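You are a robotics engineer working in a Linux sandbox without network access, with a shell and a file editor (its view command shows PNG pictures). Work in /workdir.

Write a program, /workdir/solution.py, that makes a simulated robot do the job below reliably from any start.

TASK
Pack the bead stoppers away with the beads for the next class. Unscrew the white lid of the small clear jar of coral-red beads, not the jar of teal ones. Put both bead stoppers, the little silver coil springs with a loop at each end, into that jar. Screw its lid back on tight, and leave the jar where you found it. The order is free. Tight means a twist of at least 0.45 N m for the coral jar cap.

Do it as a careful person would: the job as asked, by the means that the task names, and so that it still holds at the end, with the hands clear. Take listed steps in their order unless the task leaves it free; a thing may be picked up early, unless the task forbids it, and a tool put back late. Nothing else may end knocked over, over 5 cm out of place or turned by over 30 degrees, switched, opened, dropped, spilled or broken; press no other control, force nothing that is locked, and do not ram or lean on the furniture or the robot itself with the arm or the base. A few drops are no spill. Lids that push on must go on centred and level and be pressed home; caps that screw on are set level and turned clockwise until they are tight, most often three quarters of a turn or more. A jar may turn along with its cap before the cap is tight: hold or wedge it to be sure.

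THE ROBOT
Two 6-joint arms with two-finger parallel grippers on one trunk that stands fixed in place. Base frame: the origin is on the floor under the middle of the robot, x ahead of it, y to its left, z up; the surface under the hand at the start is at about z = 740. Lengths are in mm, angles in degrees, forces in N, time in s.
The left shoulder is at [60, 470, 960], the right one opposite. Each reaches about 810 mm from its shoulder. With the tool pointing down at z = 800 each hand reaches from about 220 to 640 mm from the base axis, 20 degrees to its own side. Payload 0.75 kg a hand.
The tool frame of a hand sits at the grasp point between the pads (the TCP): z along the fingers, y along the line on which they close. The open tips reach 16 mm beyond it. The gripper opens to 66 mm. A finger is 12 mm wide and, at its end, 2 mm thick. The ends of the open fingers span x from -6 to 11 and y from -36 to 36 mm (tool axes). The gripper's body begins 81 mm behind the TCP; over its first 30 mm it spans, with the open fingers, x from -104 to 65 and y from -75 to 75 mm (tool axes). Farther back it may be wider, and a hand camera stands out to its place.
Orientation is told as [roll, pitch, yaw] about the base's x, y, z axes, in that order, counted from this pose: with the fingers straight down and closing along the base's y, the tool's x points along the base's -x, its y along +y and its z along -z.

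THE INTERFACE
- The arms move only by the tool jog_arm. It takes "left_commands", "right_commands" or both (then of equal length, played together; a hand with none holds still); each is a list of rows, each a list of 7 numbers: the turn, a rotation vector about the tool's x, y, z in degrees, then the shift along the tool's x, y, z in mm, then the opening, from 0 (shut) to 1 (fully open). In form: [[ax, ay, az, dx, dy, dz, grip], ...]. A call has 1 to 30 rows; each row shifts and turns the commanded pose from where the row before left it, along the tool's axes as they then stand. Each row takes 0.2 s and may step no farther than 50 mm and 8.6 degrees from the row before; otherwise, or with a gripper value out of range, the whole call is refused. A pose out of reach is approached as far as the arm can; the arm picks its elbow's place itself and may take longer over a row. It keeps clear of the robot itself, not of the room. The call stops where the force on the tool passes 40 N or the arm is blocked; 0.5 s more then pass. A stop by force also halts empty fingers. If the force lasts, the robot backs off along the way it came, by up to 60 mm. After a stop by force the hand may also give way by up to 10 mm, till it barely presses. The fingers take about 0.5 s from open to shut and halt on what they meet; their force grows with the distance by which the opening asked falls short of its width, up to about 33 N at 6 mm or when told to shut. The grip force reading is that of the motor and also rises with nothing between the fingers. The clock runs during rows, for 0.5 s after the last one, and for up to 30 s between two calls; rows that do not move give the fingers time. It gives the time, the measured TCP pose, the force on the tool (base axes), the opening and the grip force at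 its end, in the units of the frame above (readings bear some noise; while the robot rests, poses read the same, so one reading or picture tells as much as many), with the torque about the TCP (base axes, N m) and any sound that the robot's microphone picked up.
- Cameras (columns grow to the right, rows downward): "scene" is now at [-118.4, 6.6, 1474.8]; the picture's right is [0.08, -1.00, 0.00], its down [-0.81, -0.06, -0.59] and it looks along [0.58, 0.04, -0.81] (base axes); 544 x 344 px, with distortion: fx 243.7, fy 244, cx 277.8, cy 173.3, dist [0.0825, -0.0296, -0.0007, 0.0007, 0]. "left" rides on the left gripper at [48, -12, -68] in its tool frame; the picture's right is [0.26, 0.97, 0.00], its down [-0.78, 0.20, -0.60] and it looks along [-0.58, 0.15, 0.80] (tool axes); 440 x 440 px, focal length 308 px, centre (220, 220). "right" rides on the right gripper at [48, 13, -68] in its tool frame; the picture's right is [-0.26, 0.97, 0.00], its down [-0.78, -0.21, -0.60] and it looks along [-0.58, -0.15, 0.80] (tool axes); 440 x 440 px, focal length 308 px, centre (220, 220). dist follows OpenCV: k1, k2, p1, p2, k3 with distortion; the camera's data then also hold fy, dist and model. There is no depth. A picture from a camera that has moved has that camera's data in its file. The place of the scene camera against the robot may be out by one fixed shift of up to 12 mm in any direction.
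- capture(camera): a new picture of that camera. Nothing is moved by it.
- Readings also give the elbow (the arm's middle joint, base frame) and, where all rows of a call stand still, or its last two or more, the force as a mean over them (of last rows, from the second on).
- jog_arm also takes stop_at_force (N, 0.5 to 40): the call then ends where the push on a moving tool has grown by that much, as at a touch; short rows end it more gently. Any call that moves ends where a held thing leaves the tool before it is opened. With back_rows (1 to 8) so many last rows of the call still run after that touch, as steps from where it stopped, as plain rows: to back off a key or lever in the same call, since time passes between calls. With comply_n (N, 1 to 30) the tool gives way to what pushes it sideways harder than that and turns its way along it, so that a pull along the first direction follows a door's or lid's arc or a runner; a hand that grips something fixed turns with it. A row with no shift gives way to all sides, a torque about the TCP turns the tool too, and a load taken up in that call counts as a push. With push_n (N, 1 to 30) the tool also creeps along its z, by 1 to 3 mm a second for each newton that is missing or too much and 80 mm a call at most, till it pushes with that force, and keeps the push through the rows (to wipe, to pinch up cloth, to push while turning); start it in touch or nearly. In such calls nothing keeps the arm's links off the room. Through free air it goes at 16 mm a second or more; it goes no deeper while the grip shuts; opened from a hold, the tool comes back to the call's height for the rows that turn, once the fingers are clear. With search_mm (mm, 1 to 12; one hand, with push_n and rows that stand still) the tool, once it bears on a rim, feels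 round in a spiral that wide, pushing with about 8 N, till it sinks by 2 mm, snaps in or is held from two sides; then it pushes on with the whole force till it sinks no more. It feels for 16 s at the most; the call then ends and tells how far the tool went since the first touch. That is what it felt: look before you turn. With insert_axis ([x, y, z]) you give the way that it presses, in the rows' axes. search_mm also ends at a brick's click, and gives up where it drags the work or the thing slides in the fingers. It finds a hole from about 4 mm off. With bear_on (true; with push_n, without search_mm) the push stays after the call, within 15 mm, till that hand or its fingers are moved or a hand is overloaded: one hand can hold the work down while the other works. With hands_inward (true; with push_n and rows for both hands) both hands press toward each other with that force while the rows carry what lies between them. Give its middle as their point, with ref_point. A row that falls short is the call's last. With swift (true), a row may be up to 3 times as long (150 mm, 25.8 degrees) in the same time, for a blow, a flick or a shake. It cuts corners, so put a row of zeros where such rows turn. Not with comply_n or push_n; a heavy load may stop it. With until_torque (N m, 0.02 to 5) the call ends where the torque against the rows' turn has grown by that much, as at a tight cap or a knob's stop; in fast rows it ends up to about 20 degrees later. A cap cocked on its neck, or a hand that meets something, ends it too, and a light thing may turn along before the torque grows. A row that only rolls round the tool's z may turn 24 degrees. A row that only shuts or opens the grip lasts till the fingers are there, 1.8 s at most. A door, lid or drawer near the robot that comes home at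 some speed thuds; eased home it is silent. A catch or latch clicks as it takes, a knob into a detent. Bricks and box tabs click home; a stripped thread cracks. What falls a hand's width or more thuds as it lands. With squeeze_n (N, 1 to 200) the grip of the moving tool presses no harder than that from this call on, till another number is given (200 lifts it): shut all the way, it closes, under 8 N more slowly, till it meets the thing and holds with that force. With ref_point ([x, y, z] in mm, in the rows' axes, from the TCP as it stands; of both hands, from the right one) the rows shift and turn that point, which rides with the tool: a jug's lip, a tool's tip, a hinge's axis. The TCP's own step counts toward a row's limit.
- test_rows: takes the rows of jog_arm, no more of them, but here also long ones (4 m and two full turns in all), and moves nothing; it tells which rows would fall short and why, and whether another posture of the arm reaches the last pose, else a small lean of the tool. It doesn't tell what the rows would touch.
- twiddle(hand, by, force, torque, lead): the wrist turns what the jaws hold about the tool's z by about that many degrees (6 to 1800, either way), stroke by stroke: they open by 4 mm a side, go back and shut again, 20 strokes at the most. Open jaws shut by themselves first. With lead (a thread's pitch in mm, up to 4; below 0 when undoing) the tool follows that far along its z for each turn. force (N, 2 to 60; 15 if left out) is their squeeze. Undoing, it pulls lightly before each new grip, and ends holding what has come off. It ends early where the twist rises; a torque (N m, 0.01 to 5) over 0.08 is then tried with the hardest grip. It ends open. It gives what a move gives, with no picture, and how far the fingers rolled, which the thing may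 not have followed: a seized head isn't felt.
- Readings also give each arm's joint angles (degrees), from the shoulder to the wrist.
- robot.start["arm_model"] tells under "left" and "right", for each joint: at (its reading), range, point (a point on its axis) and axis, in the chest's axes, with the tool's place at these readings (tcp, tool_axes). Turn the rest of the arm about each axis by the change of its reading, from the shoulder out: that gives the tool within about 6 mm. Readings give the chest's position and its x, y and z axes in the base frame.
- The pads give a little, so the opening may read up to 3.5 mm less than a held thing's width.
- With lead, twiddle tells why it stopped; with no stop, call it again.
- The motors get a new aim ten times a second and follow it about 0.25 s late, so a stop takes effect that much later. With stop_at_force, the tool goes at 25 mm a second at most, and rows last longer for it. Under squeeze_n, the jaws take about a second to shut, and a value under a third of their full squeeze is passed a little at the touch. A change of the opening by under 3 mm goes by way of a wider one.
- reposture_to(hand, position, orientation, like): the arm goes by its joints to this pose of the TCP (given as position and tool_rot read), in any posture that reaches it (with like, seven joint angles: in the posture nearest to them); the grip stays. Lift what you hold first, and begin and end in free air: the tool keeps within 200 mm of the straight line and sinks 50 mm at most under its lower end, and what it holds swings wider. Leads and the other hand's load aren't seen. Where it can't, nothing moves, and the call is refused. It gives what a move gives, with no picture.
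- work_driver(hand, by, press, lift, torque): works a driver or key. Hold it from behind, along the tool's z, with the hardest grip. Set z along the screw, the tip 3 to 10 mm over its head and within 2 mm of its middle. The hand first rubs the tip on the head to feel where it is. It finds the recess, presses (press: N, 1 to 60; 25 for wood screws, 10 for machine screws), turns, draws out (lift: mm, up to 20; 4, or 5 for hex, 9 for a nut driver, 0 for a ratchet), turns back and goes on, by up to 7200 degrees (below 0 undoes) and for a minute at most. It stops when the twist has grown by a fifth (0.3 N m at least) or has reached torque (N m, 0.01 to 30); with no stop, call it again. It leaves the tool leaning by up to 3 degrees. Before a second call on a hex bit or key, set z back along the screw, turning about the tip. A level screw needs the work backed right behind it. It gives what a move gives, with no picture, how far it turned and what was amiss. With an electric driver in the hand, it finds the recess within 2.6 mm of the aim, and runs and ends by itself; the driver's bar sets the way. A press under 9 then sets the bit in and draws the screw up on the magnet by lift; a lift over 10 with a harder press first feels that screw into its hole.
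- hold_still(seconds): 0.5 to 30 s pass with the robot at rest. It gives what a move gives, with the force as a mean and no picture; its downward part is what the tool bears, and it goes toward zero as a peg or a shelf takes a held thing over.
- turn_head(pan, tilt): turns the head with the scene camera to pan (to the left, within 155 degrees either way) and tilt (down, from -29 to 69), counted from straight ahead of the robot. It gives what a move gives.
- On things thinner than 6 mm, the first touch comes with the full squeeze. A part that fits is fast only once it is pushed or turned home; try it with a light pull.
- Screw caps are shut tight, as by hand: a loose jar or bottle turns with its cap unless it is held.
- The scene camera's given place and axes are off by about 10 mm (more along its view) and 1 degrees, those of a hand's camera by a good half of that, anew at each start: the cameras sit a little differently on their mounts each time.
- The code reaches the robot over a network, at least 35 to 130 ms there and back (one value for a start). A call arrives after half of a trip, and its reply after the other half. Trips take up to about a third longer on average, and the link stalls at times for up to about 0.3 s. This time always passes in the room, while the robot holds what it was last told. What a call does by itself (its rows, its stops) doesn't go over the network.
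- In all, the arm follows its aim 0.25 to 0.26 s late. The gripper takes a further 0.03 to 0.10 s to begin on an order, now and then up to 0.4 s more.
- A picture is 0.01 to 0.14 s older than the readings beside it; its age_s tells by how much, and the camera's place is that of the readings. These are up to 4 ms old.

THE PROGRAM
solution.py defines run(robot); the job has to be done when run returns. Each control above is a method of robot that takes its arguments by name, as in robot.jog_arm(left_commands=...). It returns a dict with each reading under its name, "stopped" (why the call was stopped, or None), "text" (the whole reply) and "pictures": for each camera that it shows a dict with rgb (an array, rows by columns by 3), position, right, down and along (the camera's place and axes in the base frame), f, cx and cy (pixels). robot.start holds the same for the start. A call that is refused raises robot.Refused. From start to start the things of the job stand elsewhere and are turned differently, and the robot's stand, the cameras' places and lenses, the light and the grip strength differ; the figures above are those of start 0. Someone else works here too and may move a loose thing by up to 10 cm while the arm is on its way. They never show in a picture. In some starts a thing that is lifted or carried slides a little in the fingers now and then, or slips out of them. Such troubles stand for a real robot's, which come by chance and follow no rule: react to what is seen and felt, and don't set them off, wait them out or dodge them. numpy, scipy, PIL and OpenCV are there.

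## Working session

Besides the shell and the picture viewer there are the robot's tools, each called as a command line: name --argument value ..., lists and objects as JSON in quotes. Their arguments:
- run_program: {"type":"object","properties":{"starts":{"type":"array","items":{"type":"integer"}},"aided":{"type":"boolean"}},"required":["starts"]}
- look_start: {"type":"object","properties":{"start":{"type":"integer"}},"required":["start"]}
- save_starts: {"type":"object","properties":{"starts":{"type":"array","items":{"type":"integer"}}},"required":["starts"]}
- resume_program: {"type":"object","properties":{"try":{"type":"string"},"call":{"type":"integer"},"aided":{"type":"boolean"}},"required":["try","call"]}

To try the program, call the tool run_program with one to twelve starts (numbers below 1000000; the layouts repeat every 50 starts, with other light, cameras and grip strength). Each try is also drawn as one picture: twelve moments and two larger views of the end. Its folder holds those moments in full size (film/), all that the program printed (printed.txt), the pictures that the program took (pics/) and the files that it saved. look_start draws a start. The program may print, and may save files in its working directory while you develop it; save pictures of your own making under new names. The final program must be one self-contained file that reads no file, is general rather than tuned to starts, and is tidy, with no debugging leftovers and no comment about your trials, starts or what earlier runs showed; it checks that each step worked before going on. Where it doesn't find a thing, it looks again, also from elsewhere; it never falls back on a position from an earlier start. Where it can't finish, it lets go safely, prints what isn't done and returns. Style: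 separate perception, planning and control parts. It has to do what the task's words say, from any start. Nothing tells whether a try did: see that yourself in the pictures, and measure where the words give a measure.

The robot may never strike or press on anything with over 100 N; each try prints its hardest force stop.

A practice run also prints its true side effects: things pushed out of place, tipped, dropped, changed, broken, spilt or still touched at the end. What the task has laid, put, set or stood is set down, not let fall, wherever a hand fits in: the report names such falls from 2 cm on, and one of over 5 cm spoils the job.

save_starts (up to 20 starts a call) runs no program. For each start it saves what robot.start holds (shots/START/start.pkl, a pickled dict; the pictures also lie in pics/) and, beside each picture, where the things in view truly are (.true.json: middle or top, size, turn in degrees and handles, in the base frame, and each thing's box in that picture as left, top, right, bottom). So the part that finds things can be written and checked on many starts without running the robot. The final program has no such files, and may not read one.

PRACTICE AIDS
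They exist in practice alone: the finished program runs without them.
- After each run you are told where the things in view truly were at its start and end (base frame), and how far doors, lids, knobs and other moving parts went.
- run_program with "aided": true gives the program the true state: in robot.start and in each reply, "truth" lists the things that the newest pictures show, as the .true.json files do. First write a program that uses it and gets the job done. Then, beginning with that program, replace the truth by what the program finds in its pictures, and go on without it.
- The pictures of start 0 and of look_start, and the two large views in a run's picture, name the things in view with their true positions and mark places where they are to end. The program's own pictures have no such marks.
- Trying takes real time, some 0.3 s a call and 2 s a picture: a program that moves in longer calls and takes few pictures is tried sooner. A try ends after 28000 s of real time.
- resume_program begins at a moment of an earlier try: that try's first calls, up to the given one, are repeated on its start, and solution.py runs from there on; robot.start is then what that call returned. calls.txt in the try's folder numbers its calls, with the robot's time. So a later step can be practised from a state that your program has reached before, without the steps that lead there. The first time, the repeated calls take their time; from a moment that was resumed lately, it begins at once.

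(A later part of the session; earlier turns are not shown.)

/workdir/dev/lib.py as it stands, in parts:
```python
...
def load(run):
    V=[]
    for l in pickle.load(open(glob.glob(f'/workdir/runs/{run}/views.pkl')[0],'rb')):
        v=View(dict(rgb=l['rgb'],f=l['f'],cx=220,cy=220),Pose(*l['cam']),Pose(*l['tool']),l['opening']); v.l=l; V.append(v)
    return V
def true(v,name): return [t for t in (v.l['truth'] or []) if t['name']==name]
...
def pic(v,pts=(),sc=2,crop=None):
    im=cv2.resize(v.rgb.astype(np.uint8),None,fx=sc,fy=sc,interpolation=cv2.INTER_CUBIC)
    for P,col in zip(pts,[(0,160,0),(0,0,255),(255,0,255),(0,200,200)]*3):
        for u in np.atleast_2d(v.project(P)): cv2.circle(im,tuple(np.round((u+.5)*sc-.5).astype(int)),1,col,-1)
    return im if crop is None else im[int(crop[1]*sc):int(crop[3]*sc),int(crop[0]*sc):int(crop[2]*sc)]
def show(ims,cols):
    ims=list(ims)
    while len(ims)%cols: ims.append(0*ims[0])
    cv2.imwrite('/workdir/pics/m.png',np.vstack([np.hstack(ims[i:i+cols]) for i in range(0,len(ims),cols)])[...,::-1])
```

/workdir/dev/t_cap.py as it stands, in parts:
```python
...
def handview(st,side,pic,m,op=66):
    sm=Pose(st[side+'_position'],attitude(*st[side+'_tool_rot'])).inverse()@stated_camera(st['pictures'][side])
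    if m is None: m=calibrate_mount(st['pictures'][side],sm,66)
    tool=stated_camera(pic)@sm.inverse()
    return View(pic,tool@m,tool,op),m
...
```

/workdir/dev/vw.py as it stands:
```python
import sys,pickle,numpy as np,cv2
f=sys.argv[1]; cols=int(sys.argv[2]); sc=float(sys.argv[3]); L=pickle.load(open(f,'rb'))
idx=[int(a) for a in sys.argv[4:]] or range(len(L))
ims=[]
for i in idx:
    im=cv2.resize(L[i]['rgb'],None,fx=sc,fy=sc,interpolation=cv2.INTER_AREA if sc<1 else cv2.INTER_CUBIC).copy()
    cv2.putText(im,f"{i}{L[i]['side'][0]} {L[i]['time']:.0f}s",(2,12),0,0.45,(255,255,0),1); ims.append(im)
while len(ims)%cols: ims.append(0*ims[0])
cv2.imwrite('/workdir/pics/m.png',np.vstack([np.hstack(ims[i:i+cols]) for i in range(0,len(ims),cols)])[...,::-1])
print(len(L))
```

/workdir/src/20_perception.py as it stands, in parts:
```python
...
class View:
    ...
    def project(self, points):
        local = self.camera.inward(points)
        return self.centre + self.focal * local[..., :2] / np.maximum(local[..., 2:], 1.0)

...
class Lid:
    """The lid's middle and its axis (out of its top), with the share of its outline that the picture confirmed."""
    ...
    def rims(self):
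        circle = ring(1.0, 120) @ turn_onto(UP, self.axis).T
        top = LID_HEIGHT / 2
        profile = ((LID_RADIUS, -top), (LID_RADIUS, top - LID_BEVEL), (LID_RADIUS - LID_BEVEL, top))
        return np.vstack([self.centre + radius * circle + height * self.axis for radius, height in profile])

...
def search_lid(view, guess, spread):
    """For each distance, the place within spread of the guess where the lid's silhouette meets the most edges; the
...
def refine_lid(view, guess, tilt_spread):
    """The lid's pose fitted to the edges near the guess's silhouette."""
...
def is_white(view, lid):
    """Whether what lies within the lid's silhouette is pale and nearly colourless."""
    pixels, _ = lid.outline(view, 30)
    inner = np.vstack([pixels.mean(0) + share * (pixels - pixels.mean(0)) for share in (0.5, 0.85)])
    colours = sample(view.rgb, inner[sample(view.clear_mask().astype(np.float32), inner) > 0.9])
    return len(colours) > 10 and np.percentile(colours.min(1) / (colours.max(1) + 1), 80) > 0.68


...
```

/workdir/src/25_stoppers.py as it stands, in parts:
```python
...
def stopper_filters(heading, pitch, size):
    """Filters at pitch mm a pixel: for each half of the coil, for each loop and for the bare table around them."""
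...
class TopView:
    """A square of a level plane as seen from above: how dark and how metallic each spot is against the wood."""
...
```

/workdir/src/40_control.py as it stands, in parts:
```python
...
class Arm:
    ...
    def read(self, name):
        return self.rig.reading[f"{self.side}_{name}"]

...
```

View /workdir/pics/m.png

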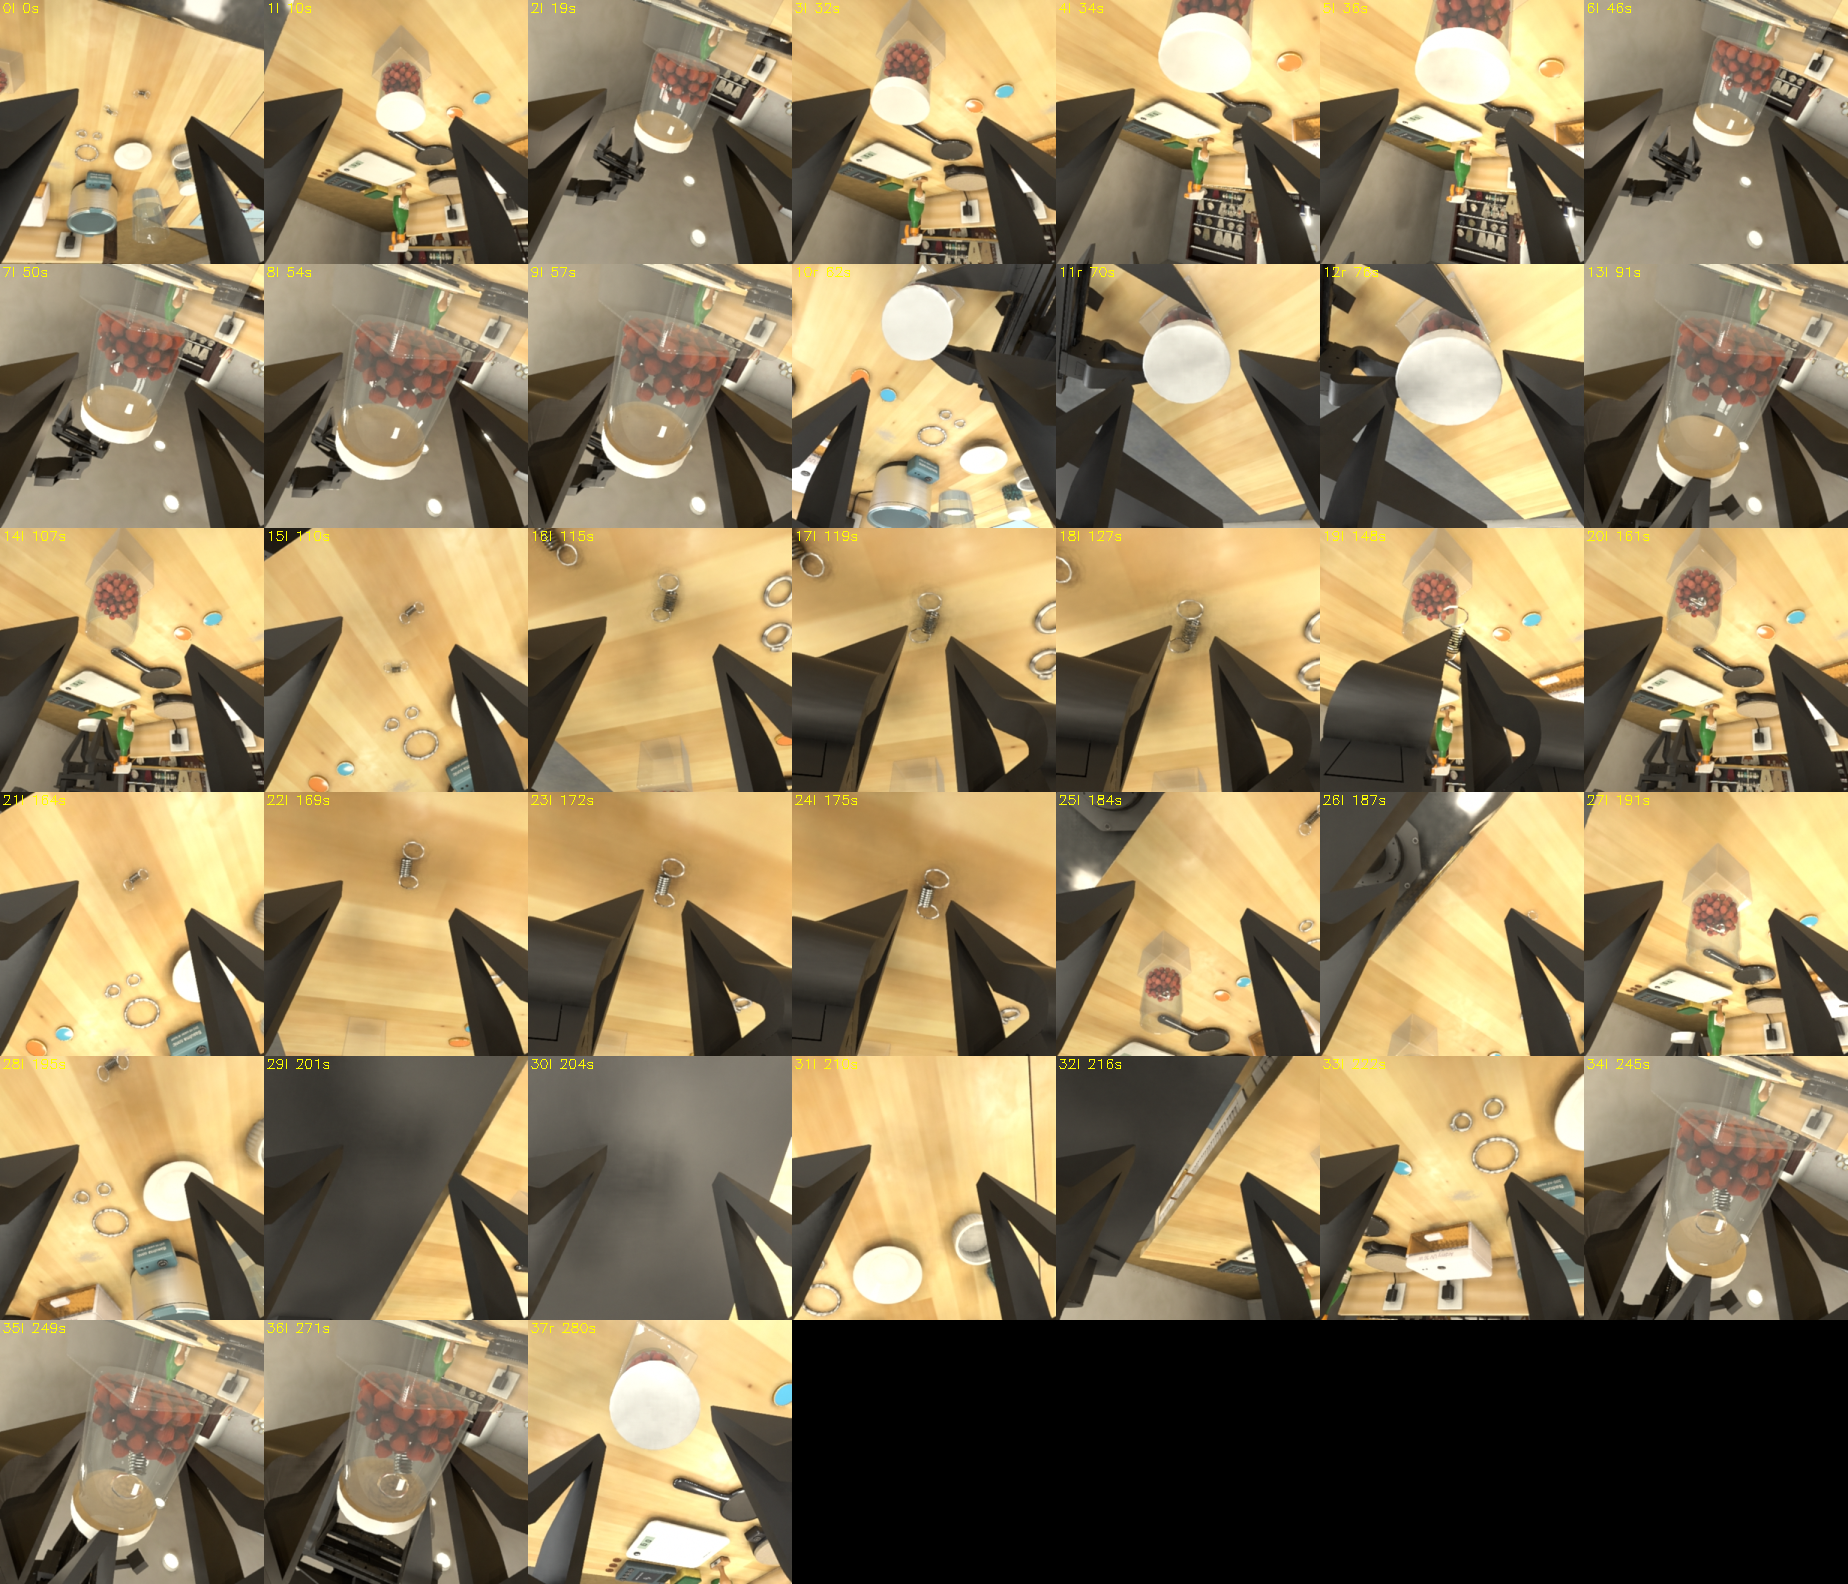

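```bash
cd /workdir; python3 dev/vw.py runs/011_start8/views.pkl 8 0.5
```

```text
41
```

View /workdir/pics/m.png

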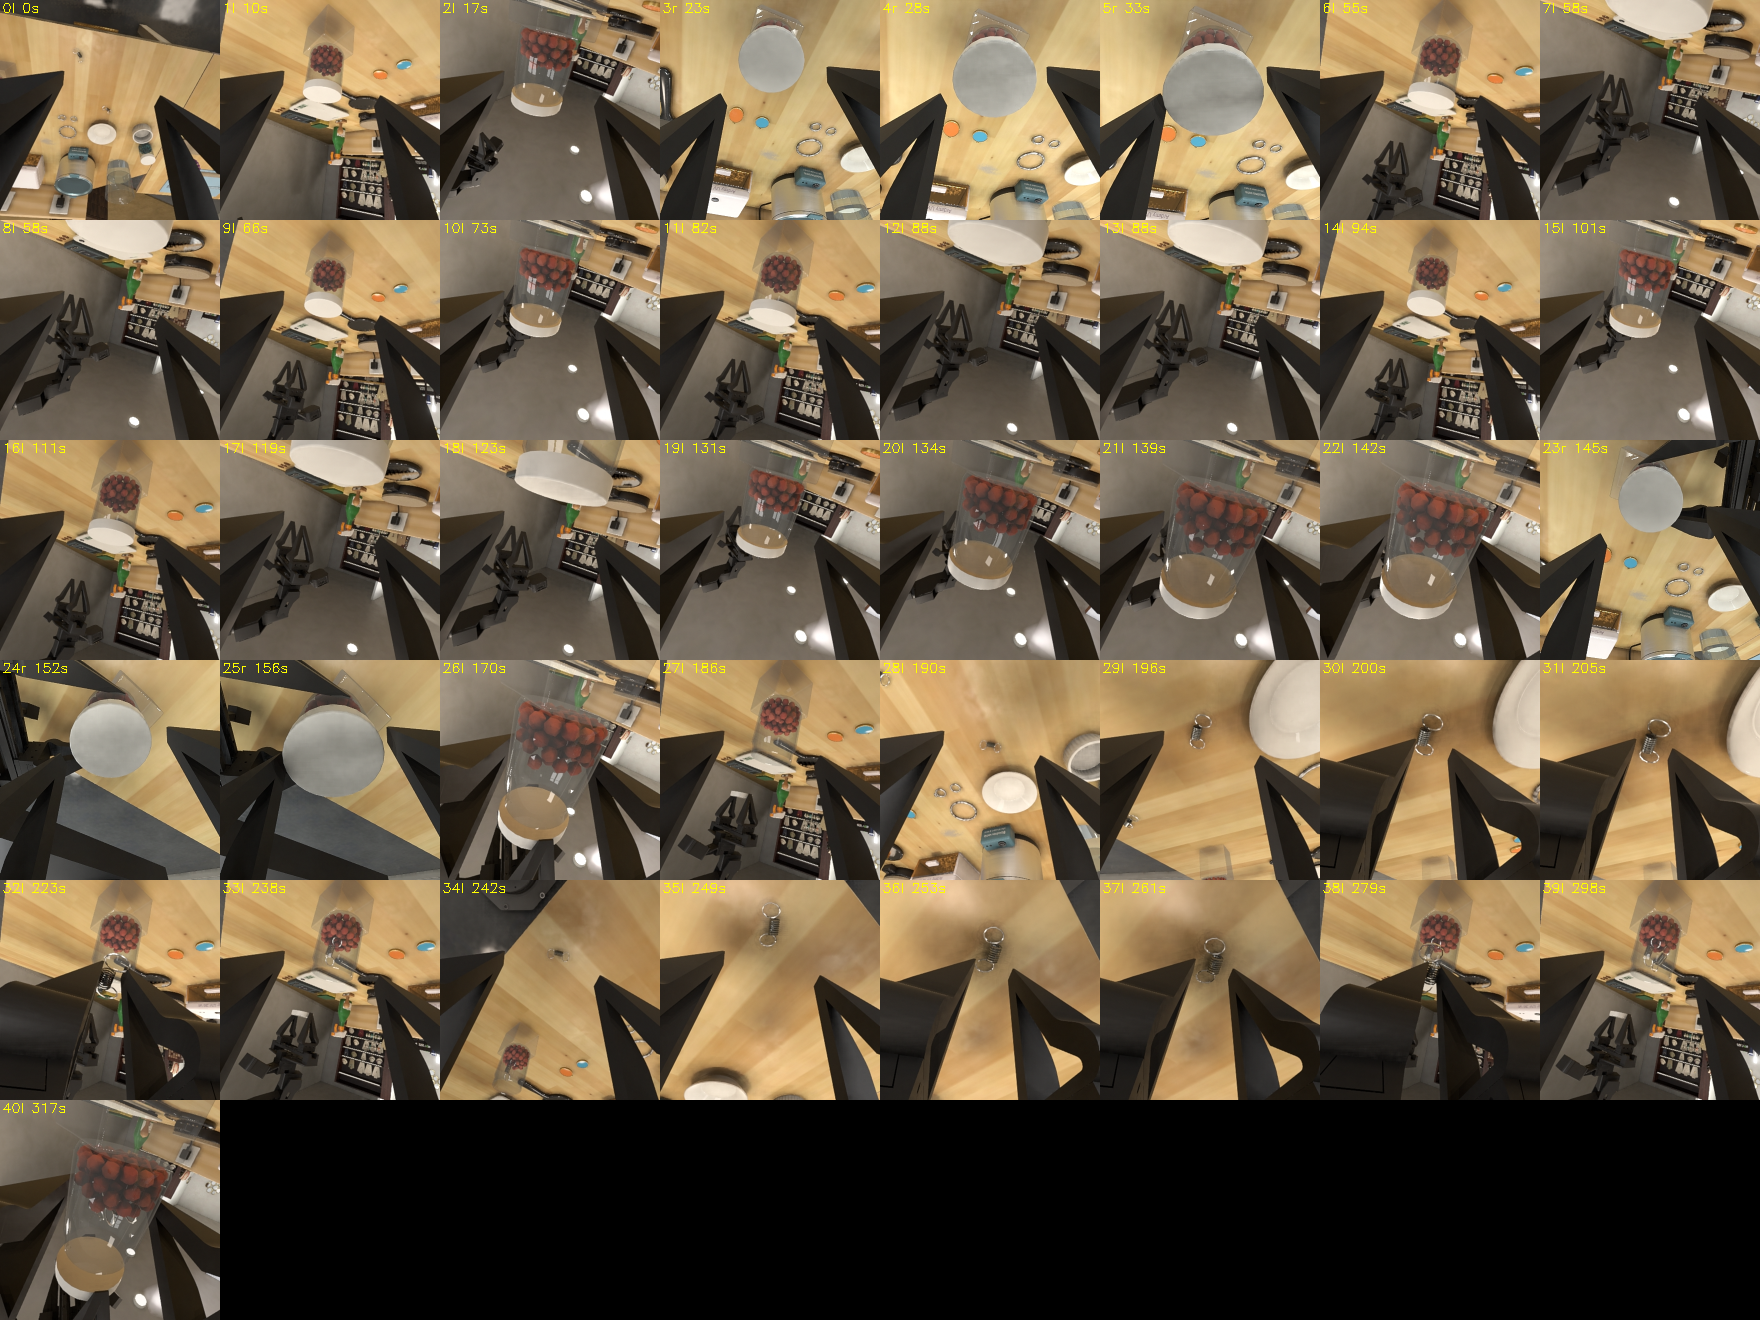

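```bash
cd /workdir/dev; cat t_st3.py; cat > t_a.py <<'E'
from lib import *
V=load('011_start8'); v=V[40]
for g in ([448.3,-185,888.1],[448.3,-185,897]):
  for sp in (9,14,25):
    guess=Lid(g)
    c=search_lid(v,guess,sp)
    fits=[refine_lid(v,s,3) for s in c[:3]+[guess]]
    print(g,sp,[(f.centre,round(f.support,2),is_white(v,f)) for f in fits])
best=max(fits,key=lambda f:f.support)
show([pic(v,[best.rims()[::3]],2),pic(v,[],2)],2)
E
python3 t_a.py; python3 - <<'E'
import pickle
for s in (1,2):
    C=pickle.load(open(f'/workdir/runs/011_start{s}/calls.pkl','rb'))
    for i,c in enumerate(C):
        a=c['args']
        if 'until_torque' in a: print(s,i,len(a['right_commands']),c['reply']['time'],c['reply']['right_ft_torque'],c['reply']['right_joint angles'][-1])
    prev=None
    for i,c in enumerate(C):
        o=c['reply']['right_opening']
        if prev and abs(o-prev)>0.25: print(s,i,c['reply']['time'],prev,o,list(c['args']),c['reply']['text'][:100].replace('\n','|'))
        prev=o
print(C[5]['reply'].keys())
E
```

```text
from lib import *
from t_cap import handview
rows=[]
def feats(v,centre,hw,boxes,tag):
    top=TopView(v,centre,hw,1.0); H=np.arange(0,360,15); P=np.array([top.parts(h) for h in H])
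    S=np.sqrt(np.clip(P[:,0],0,None)*np.clip(P[:,1]+.01,0,None))*top.on_wood; best=S.max(0)
    while best.max()>0.04:
        sp=np.unravel_index(best.argmax(),best.shape); k=S[(slice(None),*sp)].argmax(); u=v.project(top.points[sp])
        rows.append((tag,any(b[0]<u[0]<b[2] and b[1]<u[1]<b[3] for b in boxes),best[sp],*P[(k,slice(None),*sp)],*top.points[sp][:2]))
        best[np.linalg.norm(top.points-top.points[sp],axis=2)<15]=0
n=0
for s in range(40):
    st=pickle.load(open(f'../shots/{s}/start.pkl','rb'))
    B=[t['box'] for t in json.load(open(f'../shots/{s}/pics/000_left.true.json'))['things'] if 'stopper' in t['name'] and 'box' in t]; n+=len(B)
    v,m=handview(st,'left',st['pictures']['left'],None); feats(v,np.array([420,100,745.]),240,B,s)
R=np.array(rows,float); np.save('st_rows.npy',R); T=R[R[:,1]>0]; F=R[R[:,1]==0]
print(n,len(T),len(F))
for name,A in (('true',T),('false',F)):
    print(name); print((np.percentile(A[:,2:6],[0,5,25,50,75,95,100],axis=0)*100))
for kc in (0,.5,1,1.5,2,3):
    print(kc,np.sort(T[:,2]-kc*T[:,5])[:8]*100,np.sort(F[:,2]-kc*F[:,5])[-8:]*100)
[448.3, -185, 888.1] 9 [(array([ 447.8, -186.2,  896.3]), np.float64(0.9), np.False_), (array([ 447.8, -186.2,  896.3]), np.float64(0.9), np.False_), (array([ 447.8, -186.2,  896.3]), np.float64(0.9), np.False_), (array([ 448.5, -187.3,  887.7]), np.float64(0.42), np.False_)]
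[448.3, -185, 888.1] 14 [(array([ 447.8, -186.2,  896.3]), np.float64(0.9), np.False_), (array([ 447.8, -186.2,  896.3]), np.float64(0.9), np.False_), (array([ 447.8, -186.2,  896.3]), np.float64(0.9), np.False_), (array([ 448.5, -187.3,  887.7]), np.float64(0.42), np.False_)]
[448.3, -185, 888.1] 25 [(array([ 447.8, -186.2,  896.3]), np.float64(0.9), np.False_), (array([ 447.8, -186.2,  896.3]), np.float64(0.9), np.False_), (array([ 447.8, -186.2,  896.3]), np.float64(0.9), np.False_), (array([ 448.5, -187.3,  887.7]), np.float64(0.42), np.False_)]
[448.3, -185, 897] 9 [(array([ 447.8, -186.2,  896.3]), np.float64(0.9), np.False_), (array([ 447.8, -186.2,  896.3]), np.float64(0.9), np.False_), (array([ 447.8, -186.2,  896.3]), np.float64(0.9), np.False_), (array([ 447.8, -186.2,  896.3]), np.float64(0.9), np.False_)]
[448.3, -185, 897] 14 [(array([ 447.8, -186.2,  896.3]), np.float64(0.9), np.False_), (array([ 447.8, -186.2,  896.3]), np.float64(0.9), np.False_), (array([ 447.8, -186.2,  896.3]), np.float64(0.9), np.False_), (array([ 447.8, -186.2,  896.3]), np.float64(0.9), np.False_)]
[448.3, -185, 897] 25 [(array([ 447.8, -186.2,  896.3]), np.float64(0.9), np.False_), (array([ 447.8, -186.2,  896.3]), np.float64(0.9), np.False_), (array([ 447.8, -186.2,  896.3]), np.float64(0.9), np.False_), (array([ 447.8, -186.2,  896.3]), np.float64(0.9), np.False_)]
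1 97 30 234.1 [-0.12, 0.29, 0.06] 53.9
1 98 1 234.9 [-0.54, 0.47, 0.16] 60.7
1 99 30 238.8 [0.14, -0.05, -0.08] 93.3
1 26 72.5 66.1 58.9 ['right_commands'] time: 72.5|left_position: [350.8, -192.1, 827.3]|left_tool_rot: [25.7, -83.0, -92.1]|left_ft_force: 
1 106 245.0 58.8 65.9 ['right_commands'] time: 245.0|left_position: [350.3, -192.4, 826.6]|left_tool_rot: [24.5, -82.6, -90.9]|left_ft_force:
2 95 30 259.9 [-0.59, 0.54, 0.14] 54.3
2 96 1 260.8 [-0.53, 0.22, 0.17] 61.6
2 97 29 264.4 [-0.11, -0.06, -0.1] 93.1
2 28 78.7 66.0 59.1 ['right_commands'] time: 78.7|left_position: [405.6, -91.2, 844.5]|left_tool_rot: [-38.9, -86.9, -19.4]|left_ft_force: 
2 90 243.1 59.0 56.1 ['right_commands'] time: 243.1|left_position: [407.8, -92.4, 843.8]|left_tool_rot: [-32.7, -86.7, -25.6]|left_ft_force:
2 106 272.5 56.1 66.0 ['right_commands'] time: 272.5|left_position: [405.1, -94.6, 845.6]|left_tool_rot: [4.0, -87.6, -63.0]|left_ft_force: [
dict_keys(['stopped', 'text', 'time', 'left_position', 'left_tool_rot', 'left_ft_force', 'left_ft_torque', 'left_opening', 'left_grip_force', 'left_joint angles', 'left_elbow', 'right_position', 'right_tool_rot', 'right_ft_force', 'right_ft_torque', 'right_opening', 'right_grip_force', 'right_joint angles', 'right_elbow', "left joints allow a turn about the tool's z of", 'chest position', 'chest axes', 'head pan, tilt'])
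```

View /workdir/pics/m.png

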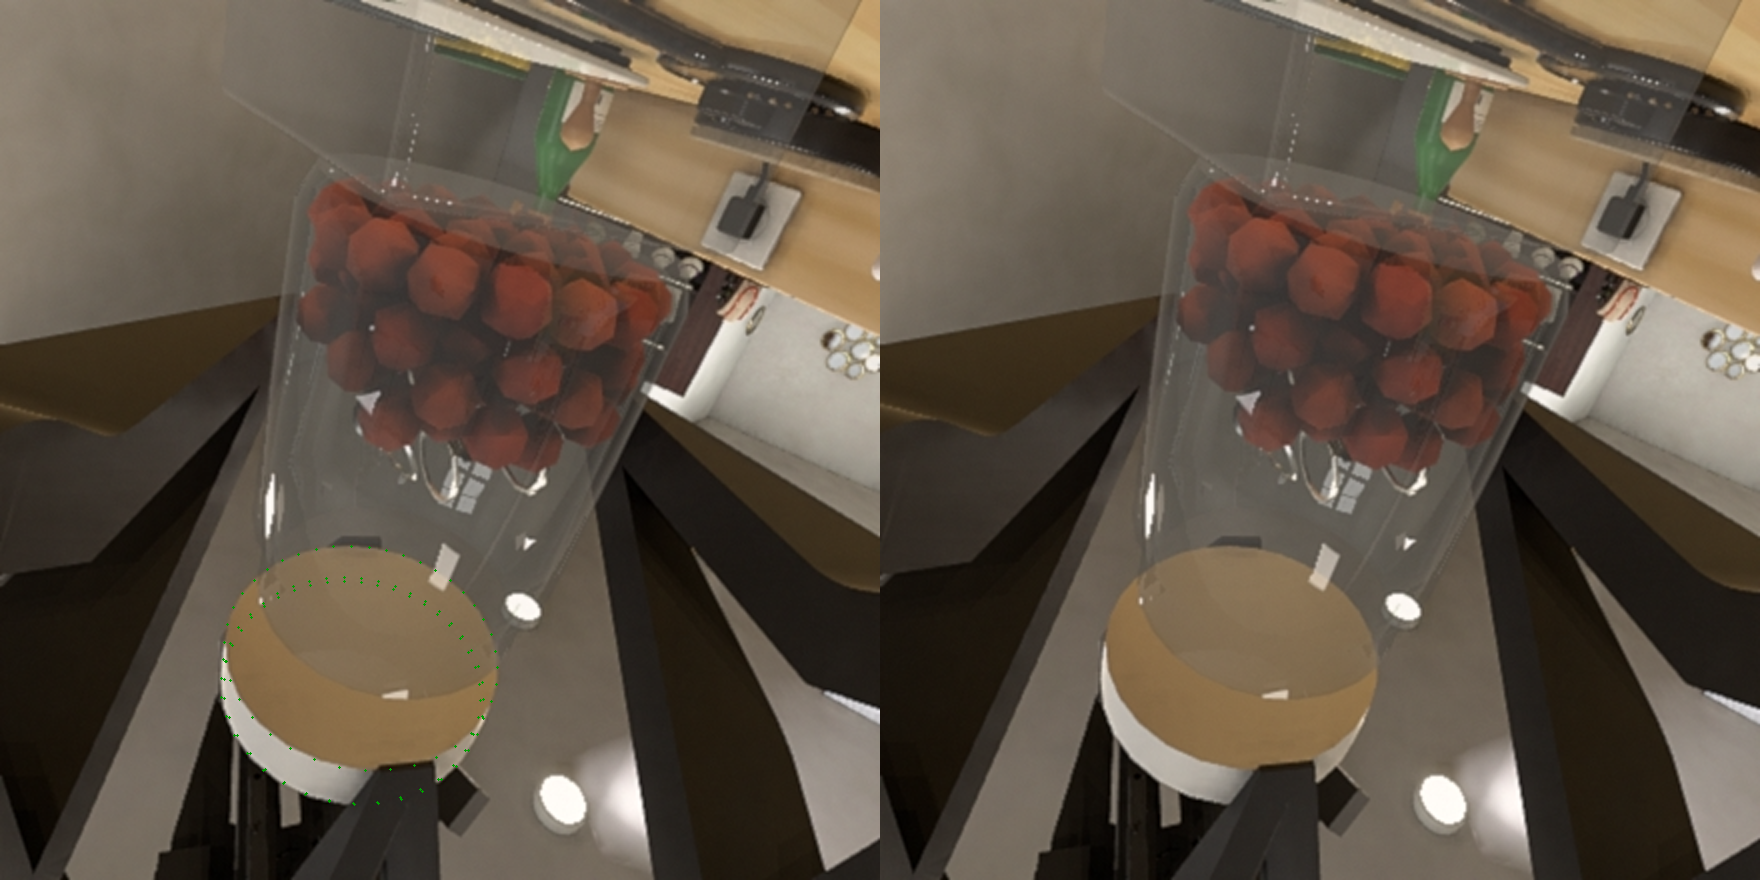

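```bash
cd /workdir/dev; ls ../runs/*/views.pkl; cat t_cap.py | head -20; cat > t_b.py <<'E'
from lib import *
import os
# close views: compare coil features
for run in sorted(glob.glob('/workdir/runs/*/views.pkl')):
    run=run.split('/')[-2]
    try: V=load(run)
    except Exception as e: print(run,e); continue
    for i,v in enumerate(V):
        if v.l['side']!='left' or v.tool.p[2]>830 or v.tool.R[2,2]>-0.6: continue
        for t in true(v,'spring bead stopper'):
            c=np.array(t['centre'],float)
            if c[2]>750 or np.linalg.norm(c[:2]-v.tool.p[:2])>40: continue
            top=TopView(v,np.r_[c[:2],748],45,0.6); out=[]
            for k in (0,.5,1):
                best=[]
                for h in range(0,360,15):
                    coils,loops,ar=stopper_filters(h,top.pitch,1.0)
                    coil=np.minimum(*[cv2.filter2D(top.dark+k*top.metal,-1,f) for f in coils]); loop=np.minimum(*[cv2.filter2D(top.metal,-1,f) for f in loops])
                    best.append(np.sqrt(np.clip(coil,0,None)*np.clip(loop+.01,0,None))*top.on_wood)
                b=np.array(best); sp=np.unravel_index(b.argmax(),b.shape); p=top.points[sp[1:]]
                rest=b.max(0)[np.linalg.norm(top.points-p,axis=2)>6].max()
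                out.append(f"{b.max():.2f}/{rest:.2f} h{(sp[0]*15-t['yaw']+180)%360-180:.0f} {p[:2]-c[:2]}")
            print(run,i,round(v.tool.p[2]),*out,sep=' | ')
E
python3 t_b.py
```

```text
../runs/007_start0/views.pkl
../runs/008_start0/views.pkl
../runs/008_start8/views.pkl
../runs/009_start3/views.pkl
../runs/009_start8/views.pkl
../runs/010_start0/views.pkl
../runs/011_start1/views.pkl
../runs/011_start2/views.pkl
../runs/011_start8/views.pkl
import sys,pickle,json,time,glob
exec(open('../src/10_head.py').read()+open('../src/20_perception.py').read()+open('../src/25_stoppers.py').read())
np.set_printoptions(suppress=True,linewidth=200,precision=1)
def draw(view,lid):
    im=view.rgb.astype(np.uint8).copy()
    im[~view.clear_mask(1)]//=2
    if lid:
        for u in lid.outline(view)[0]: cv2.circle(im,tuple(np.round(u).astype(int)),0,(0,160,0),1)
    return im
def handview(st,side,pic,m,op=66):
    sm=Pose(st[side+'_position'],attitude(*st[side+'_tool_rot'])).inverse()@stated_camera(st['pictures'][side])
    if m is None: m=calibrate_mount(st['pictures'][side],sm,66)
    tool=stated_camera(pic)@sm.inverse()
    return View(pic,tool@m,tool,op),m
if __name__=='__main__':
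  ims=[]
  for s in range(40):
    st=pickle.load(open(f'../shots/{s}/start.pkl','rb'))
    J=np.array([t for t in json.load(open(f'../shots/{s}/pics/000_scene.true.json'))['things'] if t['name']=='coral jar cap'][0]['centre'])
    v=View(st['pictures']['scene'],stated_camera(st['pictures']['scene']))
008_start0 | 15 | 809 | 0.16/0.07 h-5 [-3.6 -6.6] | 0.23/0.06 h-5 [-3.6 -6.6] | 0.29/0.07 h-5 [-3.6 -6.6]
008_start0 | 16 | 786 | 0.16/0.06 h-5 [-3.  -6.6] | 0.24/0.07 h-5 [-3.6 -6. ] | 0.30/0.08 h-5 [-3.6 -6. ]
008_start0 | 17 | 758 | 0.16/0.10 h-5 [-4.2 -6. ] | 0.21/0.08 h-5 [-4.2 -6. ] | 0.24/0.07 h-5 [-4.2 -6. ]
008_start0 | 26 | 813 | 0.15/0.07 h2 [-6.  -3.6] | 0.20/0.07 h2 [-6.  -3.6] | 0.23/0.08 h2 [-6.  -3.6]
008_start0 | 27 | 787 | 0.14/0.07 h2 [-5.4 -3.6] | 0.20/0.07 h2 [-5.4 -3.6] | 0.24/0.08 h2 [-5.4 -3.6]
008_start0 | 28 | 762 | 0.14/0.09 h2 [-6. -3.] | 0.19/0.09 h2 [-6. -3.] | 0.22/0.09 h2 [-6. -3.]
011_start1 | 16 | 818 | 0.26/0.07 h-4 [-0.6 -1.2] | 0.30/0.06 h-4 [-0.6 -1.2] | 0.33/0.07 h-4 [-0.6 -1.2]
011_start1 | 17 | 788 | 0.25/0.09 h-4 [0.6 0. ] | 0.30/0.08 h-4 [0.6 0. ] | 0.33/0.08 h-4 [0.6 0. ]
011_start1 | 18 | 774 | 0.22/0.09 h-4 [0.6 0.6] | 0.27/0.08 h-4 [0.6 0.6] | 0.30/0.08 h-4 [0.6 0.6]
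011_start1 | 22 | 815 | 0.22/0.07 h1 [-0.6  0. ] | 0.26/0.08 h1 [-0.6  0. ] | 0.30/0.08 h1 [-0.6  0. ]
011_start1 | 23 | 785 | 0.21/0.06 h1 [0.  0.6] | 0.25/0.06 h1 [0.  0.6] | 0.29/0.07 h1 [0.  0.6]
011_start1 | 24 | 771 | 0.15/0.07 h1 [0.6 0.6] | 0.20/0.07 h1 [0.6 0.6] | 0.24/0.07 h1 [0.6 0.6]
011_start2 | 16 | 814 | 0.20/0.10 h-1 [-0.6 -6.6] | 0.20/0.10 h-1 [ 0.  -6.6] | 0.21/0.10 h-1 [ 0.  -6.6]
011_start2 | 17 | 788 | 0.17/0.08 h-1 [ 0.6 -5.4] | 0.18/0.08 h-1 [ 0.6 -5.4] | 0.20/0.08 h-1 [ 0.6 -5.4]
011_start2 | 18 | 775 | 0.14/0.07 h-1 [ 0.6 -6. ] | 0.15/0.07 h-1 [ 0.6 -6. ] | 0.16/0.08 h-1 [ 0.6 -6. ]
011_start2 | 22 | 817 | 0.10/0.08 h-6 [-4.8 -4.8] | 0.16/0.07 h-6 [-4.8 -4.8] | 0.20/0.09 h-6 [-4.8 -4.8]
011_start2 | 23 | 796 | 0.07/0.07 h-171 [ 2.4 -3.6] | 0.13/0.07 h9 [-3.6 -5.4] | 0.18/0.08 h9 [-3.6 -5.4]
011_start2 | 24 | 783 | 0.07/0.07 h-36 [-9.6  2.4] | 0.12/0.07 h9 [-4.2 -4.8] | 0.18/0.08 h9 [-4.2 -4.8]
011_start8 | 29 | 817 | 0.22/0.10 h6 [4.2 6. ] | 0.31/0.07 h6 [4.2 6. ] | 0.37/0.07 h6 [4.2 6. ]
011_start8 | 30 | 788 | 0.16/0.09 h6 [0.6 5.4] | 0.27/0.07 h6 [0.6 5.4] | 0.34/0.07 h6 [0.6 5.4]
011_start8 | 31 | 774 | 0.13/0.08 h6 [-0.6  6. ] | 0.24/0.07 h6 [0. 6.] | 0.31/0.07 h6 [0. 6.]
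011_start8 | 35 | 816 | 0.17/0.06 h12 [4.8 4.8] | 0.18/0.06 h12 [4.8 4.8] | 0.19/0.06 h12 [4.8 4.8]
011_start8 | 36 | 785 | 0.14/0.08 h12 [1.2 3. ] | 0.15/0.07 h12 [1.2 3. ] | 0.16/0.06 h12 [1.8 3.6]
011_start8 | 37 | 777 | 0.13/0.07 h12 [0.6 3. ] | 0.14/0.06 h12 [0.6 3. ] | 0.15/0.06 h12 [0.6 3. ]
```

```bash
cd /workdir/dev; cat > t_c.py <<'E'
from lib import *
from t_cap import handview
exec(open('../src/25_stoppers.py').read())
K=(0,.5,1); CL=(1,1.5,2); rows={(k,c):[] for k in K for c in CL}
def feats(v,centre,hw,isit,tag):
    top=TopView(v,centre,hw,1.0); H=np.arange(0,360,15); P={k:[] for k in K}; A=[]
    for h in H:
        coils,loops,ar=stopper_filters(h,1.0,1.0)
        d=[cv2.filter2D(top.dark,-1,f) for f in coils]; m=[cv2.filter2D(top.metal,-1,f) for f in coils]
        loop=np.minimum(*[cv2.filter2D(top.metal,-1,f) for f in loops]); A.append(cv2.filter2D(top.clutter,-1,ar))
        for k in K: P[k].append(np.sqrt(np.clip(np.minimum(d[0]+k*m[0],d[1]+k*m[1]),0,None)*np.clip(loop+.01,0,None)))
    A=np.array(A)
    for k in K:
      for c in CL:
        best=((np.array(P[k])-c*A)*top.on_wood).max(0)
        while best.max()>0.03:
            sp=np.unravel_index(best.argmax(),best.shape)
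            rows[k,c].append((isit(top.points[sp]),best[sp],tag))
            best[np.linalg.norm(top.points-top.points[sp],axis=2)<20]=0
for s in range(40):
    st=pickle.load(open(f'../shots/{s}/start.pkl','rb'))
    B=[t['box'] for t in json.load(open(f'../shots/{s}/pics/000_left.true.json'))['things'] if 'stopper' in t['name'] and 'box' in t]
    v,m=handview(st,'left',st['pictures']['left'],None)
    feats(v,np.array([420,100,745.]),240,lambda p:any(b[0]<v.project(p)[0]<b[2] and b[1]<v.project(p)[1]<b[3] for b in B),s)
for key,R in rows.items():
    R=np.array(R,float); T=R[R[:,0]>0]; F=R[R[:,0]==0]
    print(key,len(T),np.sort(T[:,1])[:8]*100,np.median(T[:,1]).round(3)*100,np.sort(F[:,1])[-8:]*100)
E
time python3 t_c.py
```

```text
(0, 1) 78 [ 7.9  9.   9.3  9.5 10.4 10.6 10.6 10.7] 15.4 [5.9 6.1 6.2 6.3 6.3 6.4 6.7 6.8]
(0, 1.5) 78 [ 7.1  7.2  8.4  8.6  9.9 10.  10.3 10.3] 15.0 [4.6 4.6 4.6 4.8 5.  5.  5.1 5.2]
(0, 2) 78 [ 4.8  6.5  7.3  8.3  9.1  9.4 10.  10.1] 14.7 [4.  4.1 4.2 4.2 4.3 4.3 4.4 4.4]
(0.5, 1) 78 [ 9.2 10.3 10.4 10.7 11.  11.  11.1 11.2] 16.7 [7.  7.1 7.1 7.1 7.2 7.3 7.5 8. ]
(0.5, 1.5) 78 [ 8.4  8.8  9.2  9.6 10.7 10.8 10.8 10.9] 16.3 [5.3 5.3 5.4 5.4 5.5 5.7 5.9 6. ]
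(0.5, 2) 78 [ 6.2  8.1  8.5  8.8 10.3 10.5 10.6 10.7] 15.9 [4.4 4.4 4.5 4.6 4.7 4.9 5.1 5.3]
(1, 1) 78 [ 9.4 10.1 10.7 11.1 11.1 11.2 11.5 11.5] 17.5 [8.9 8.9 8.9 9.  9.  9.2 9.5 9.9]
(1, 1.5) 78 [ 9.   9.3  9.7 10.  10.4 10.4 11.1 11.3] 17.1 [7.  7.  7.2 7.2 7.3 7.5 7.7 8.1]
(1, 2) 78 [ 7.5  8.4  8.7  8.9  9.7 10.  11.  11.1] 16.7 [5.4 5.5 5.5 5.7 5.8 6.1 6.2 6.6]
real	2m24.974s
user	2m19.370s
sys	0m5.806s
```

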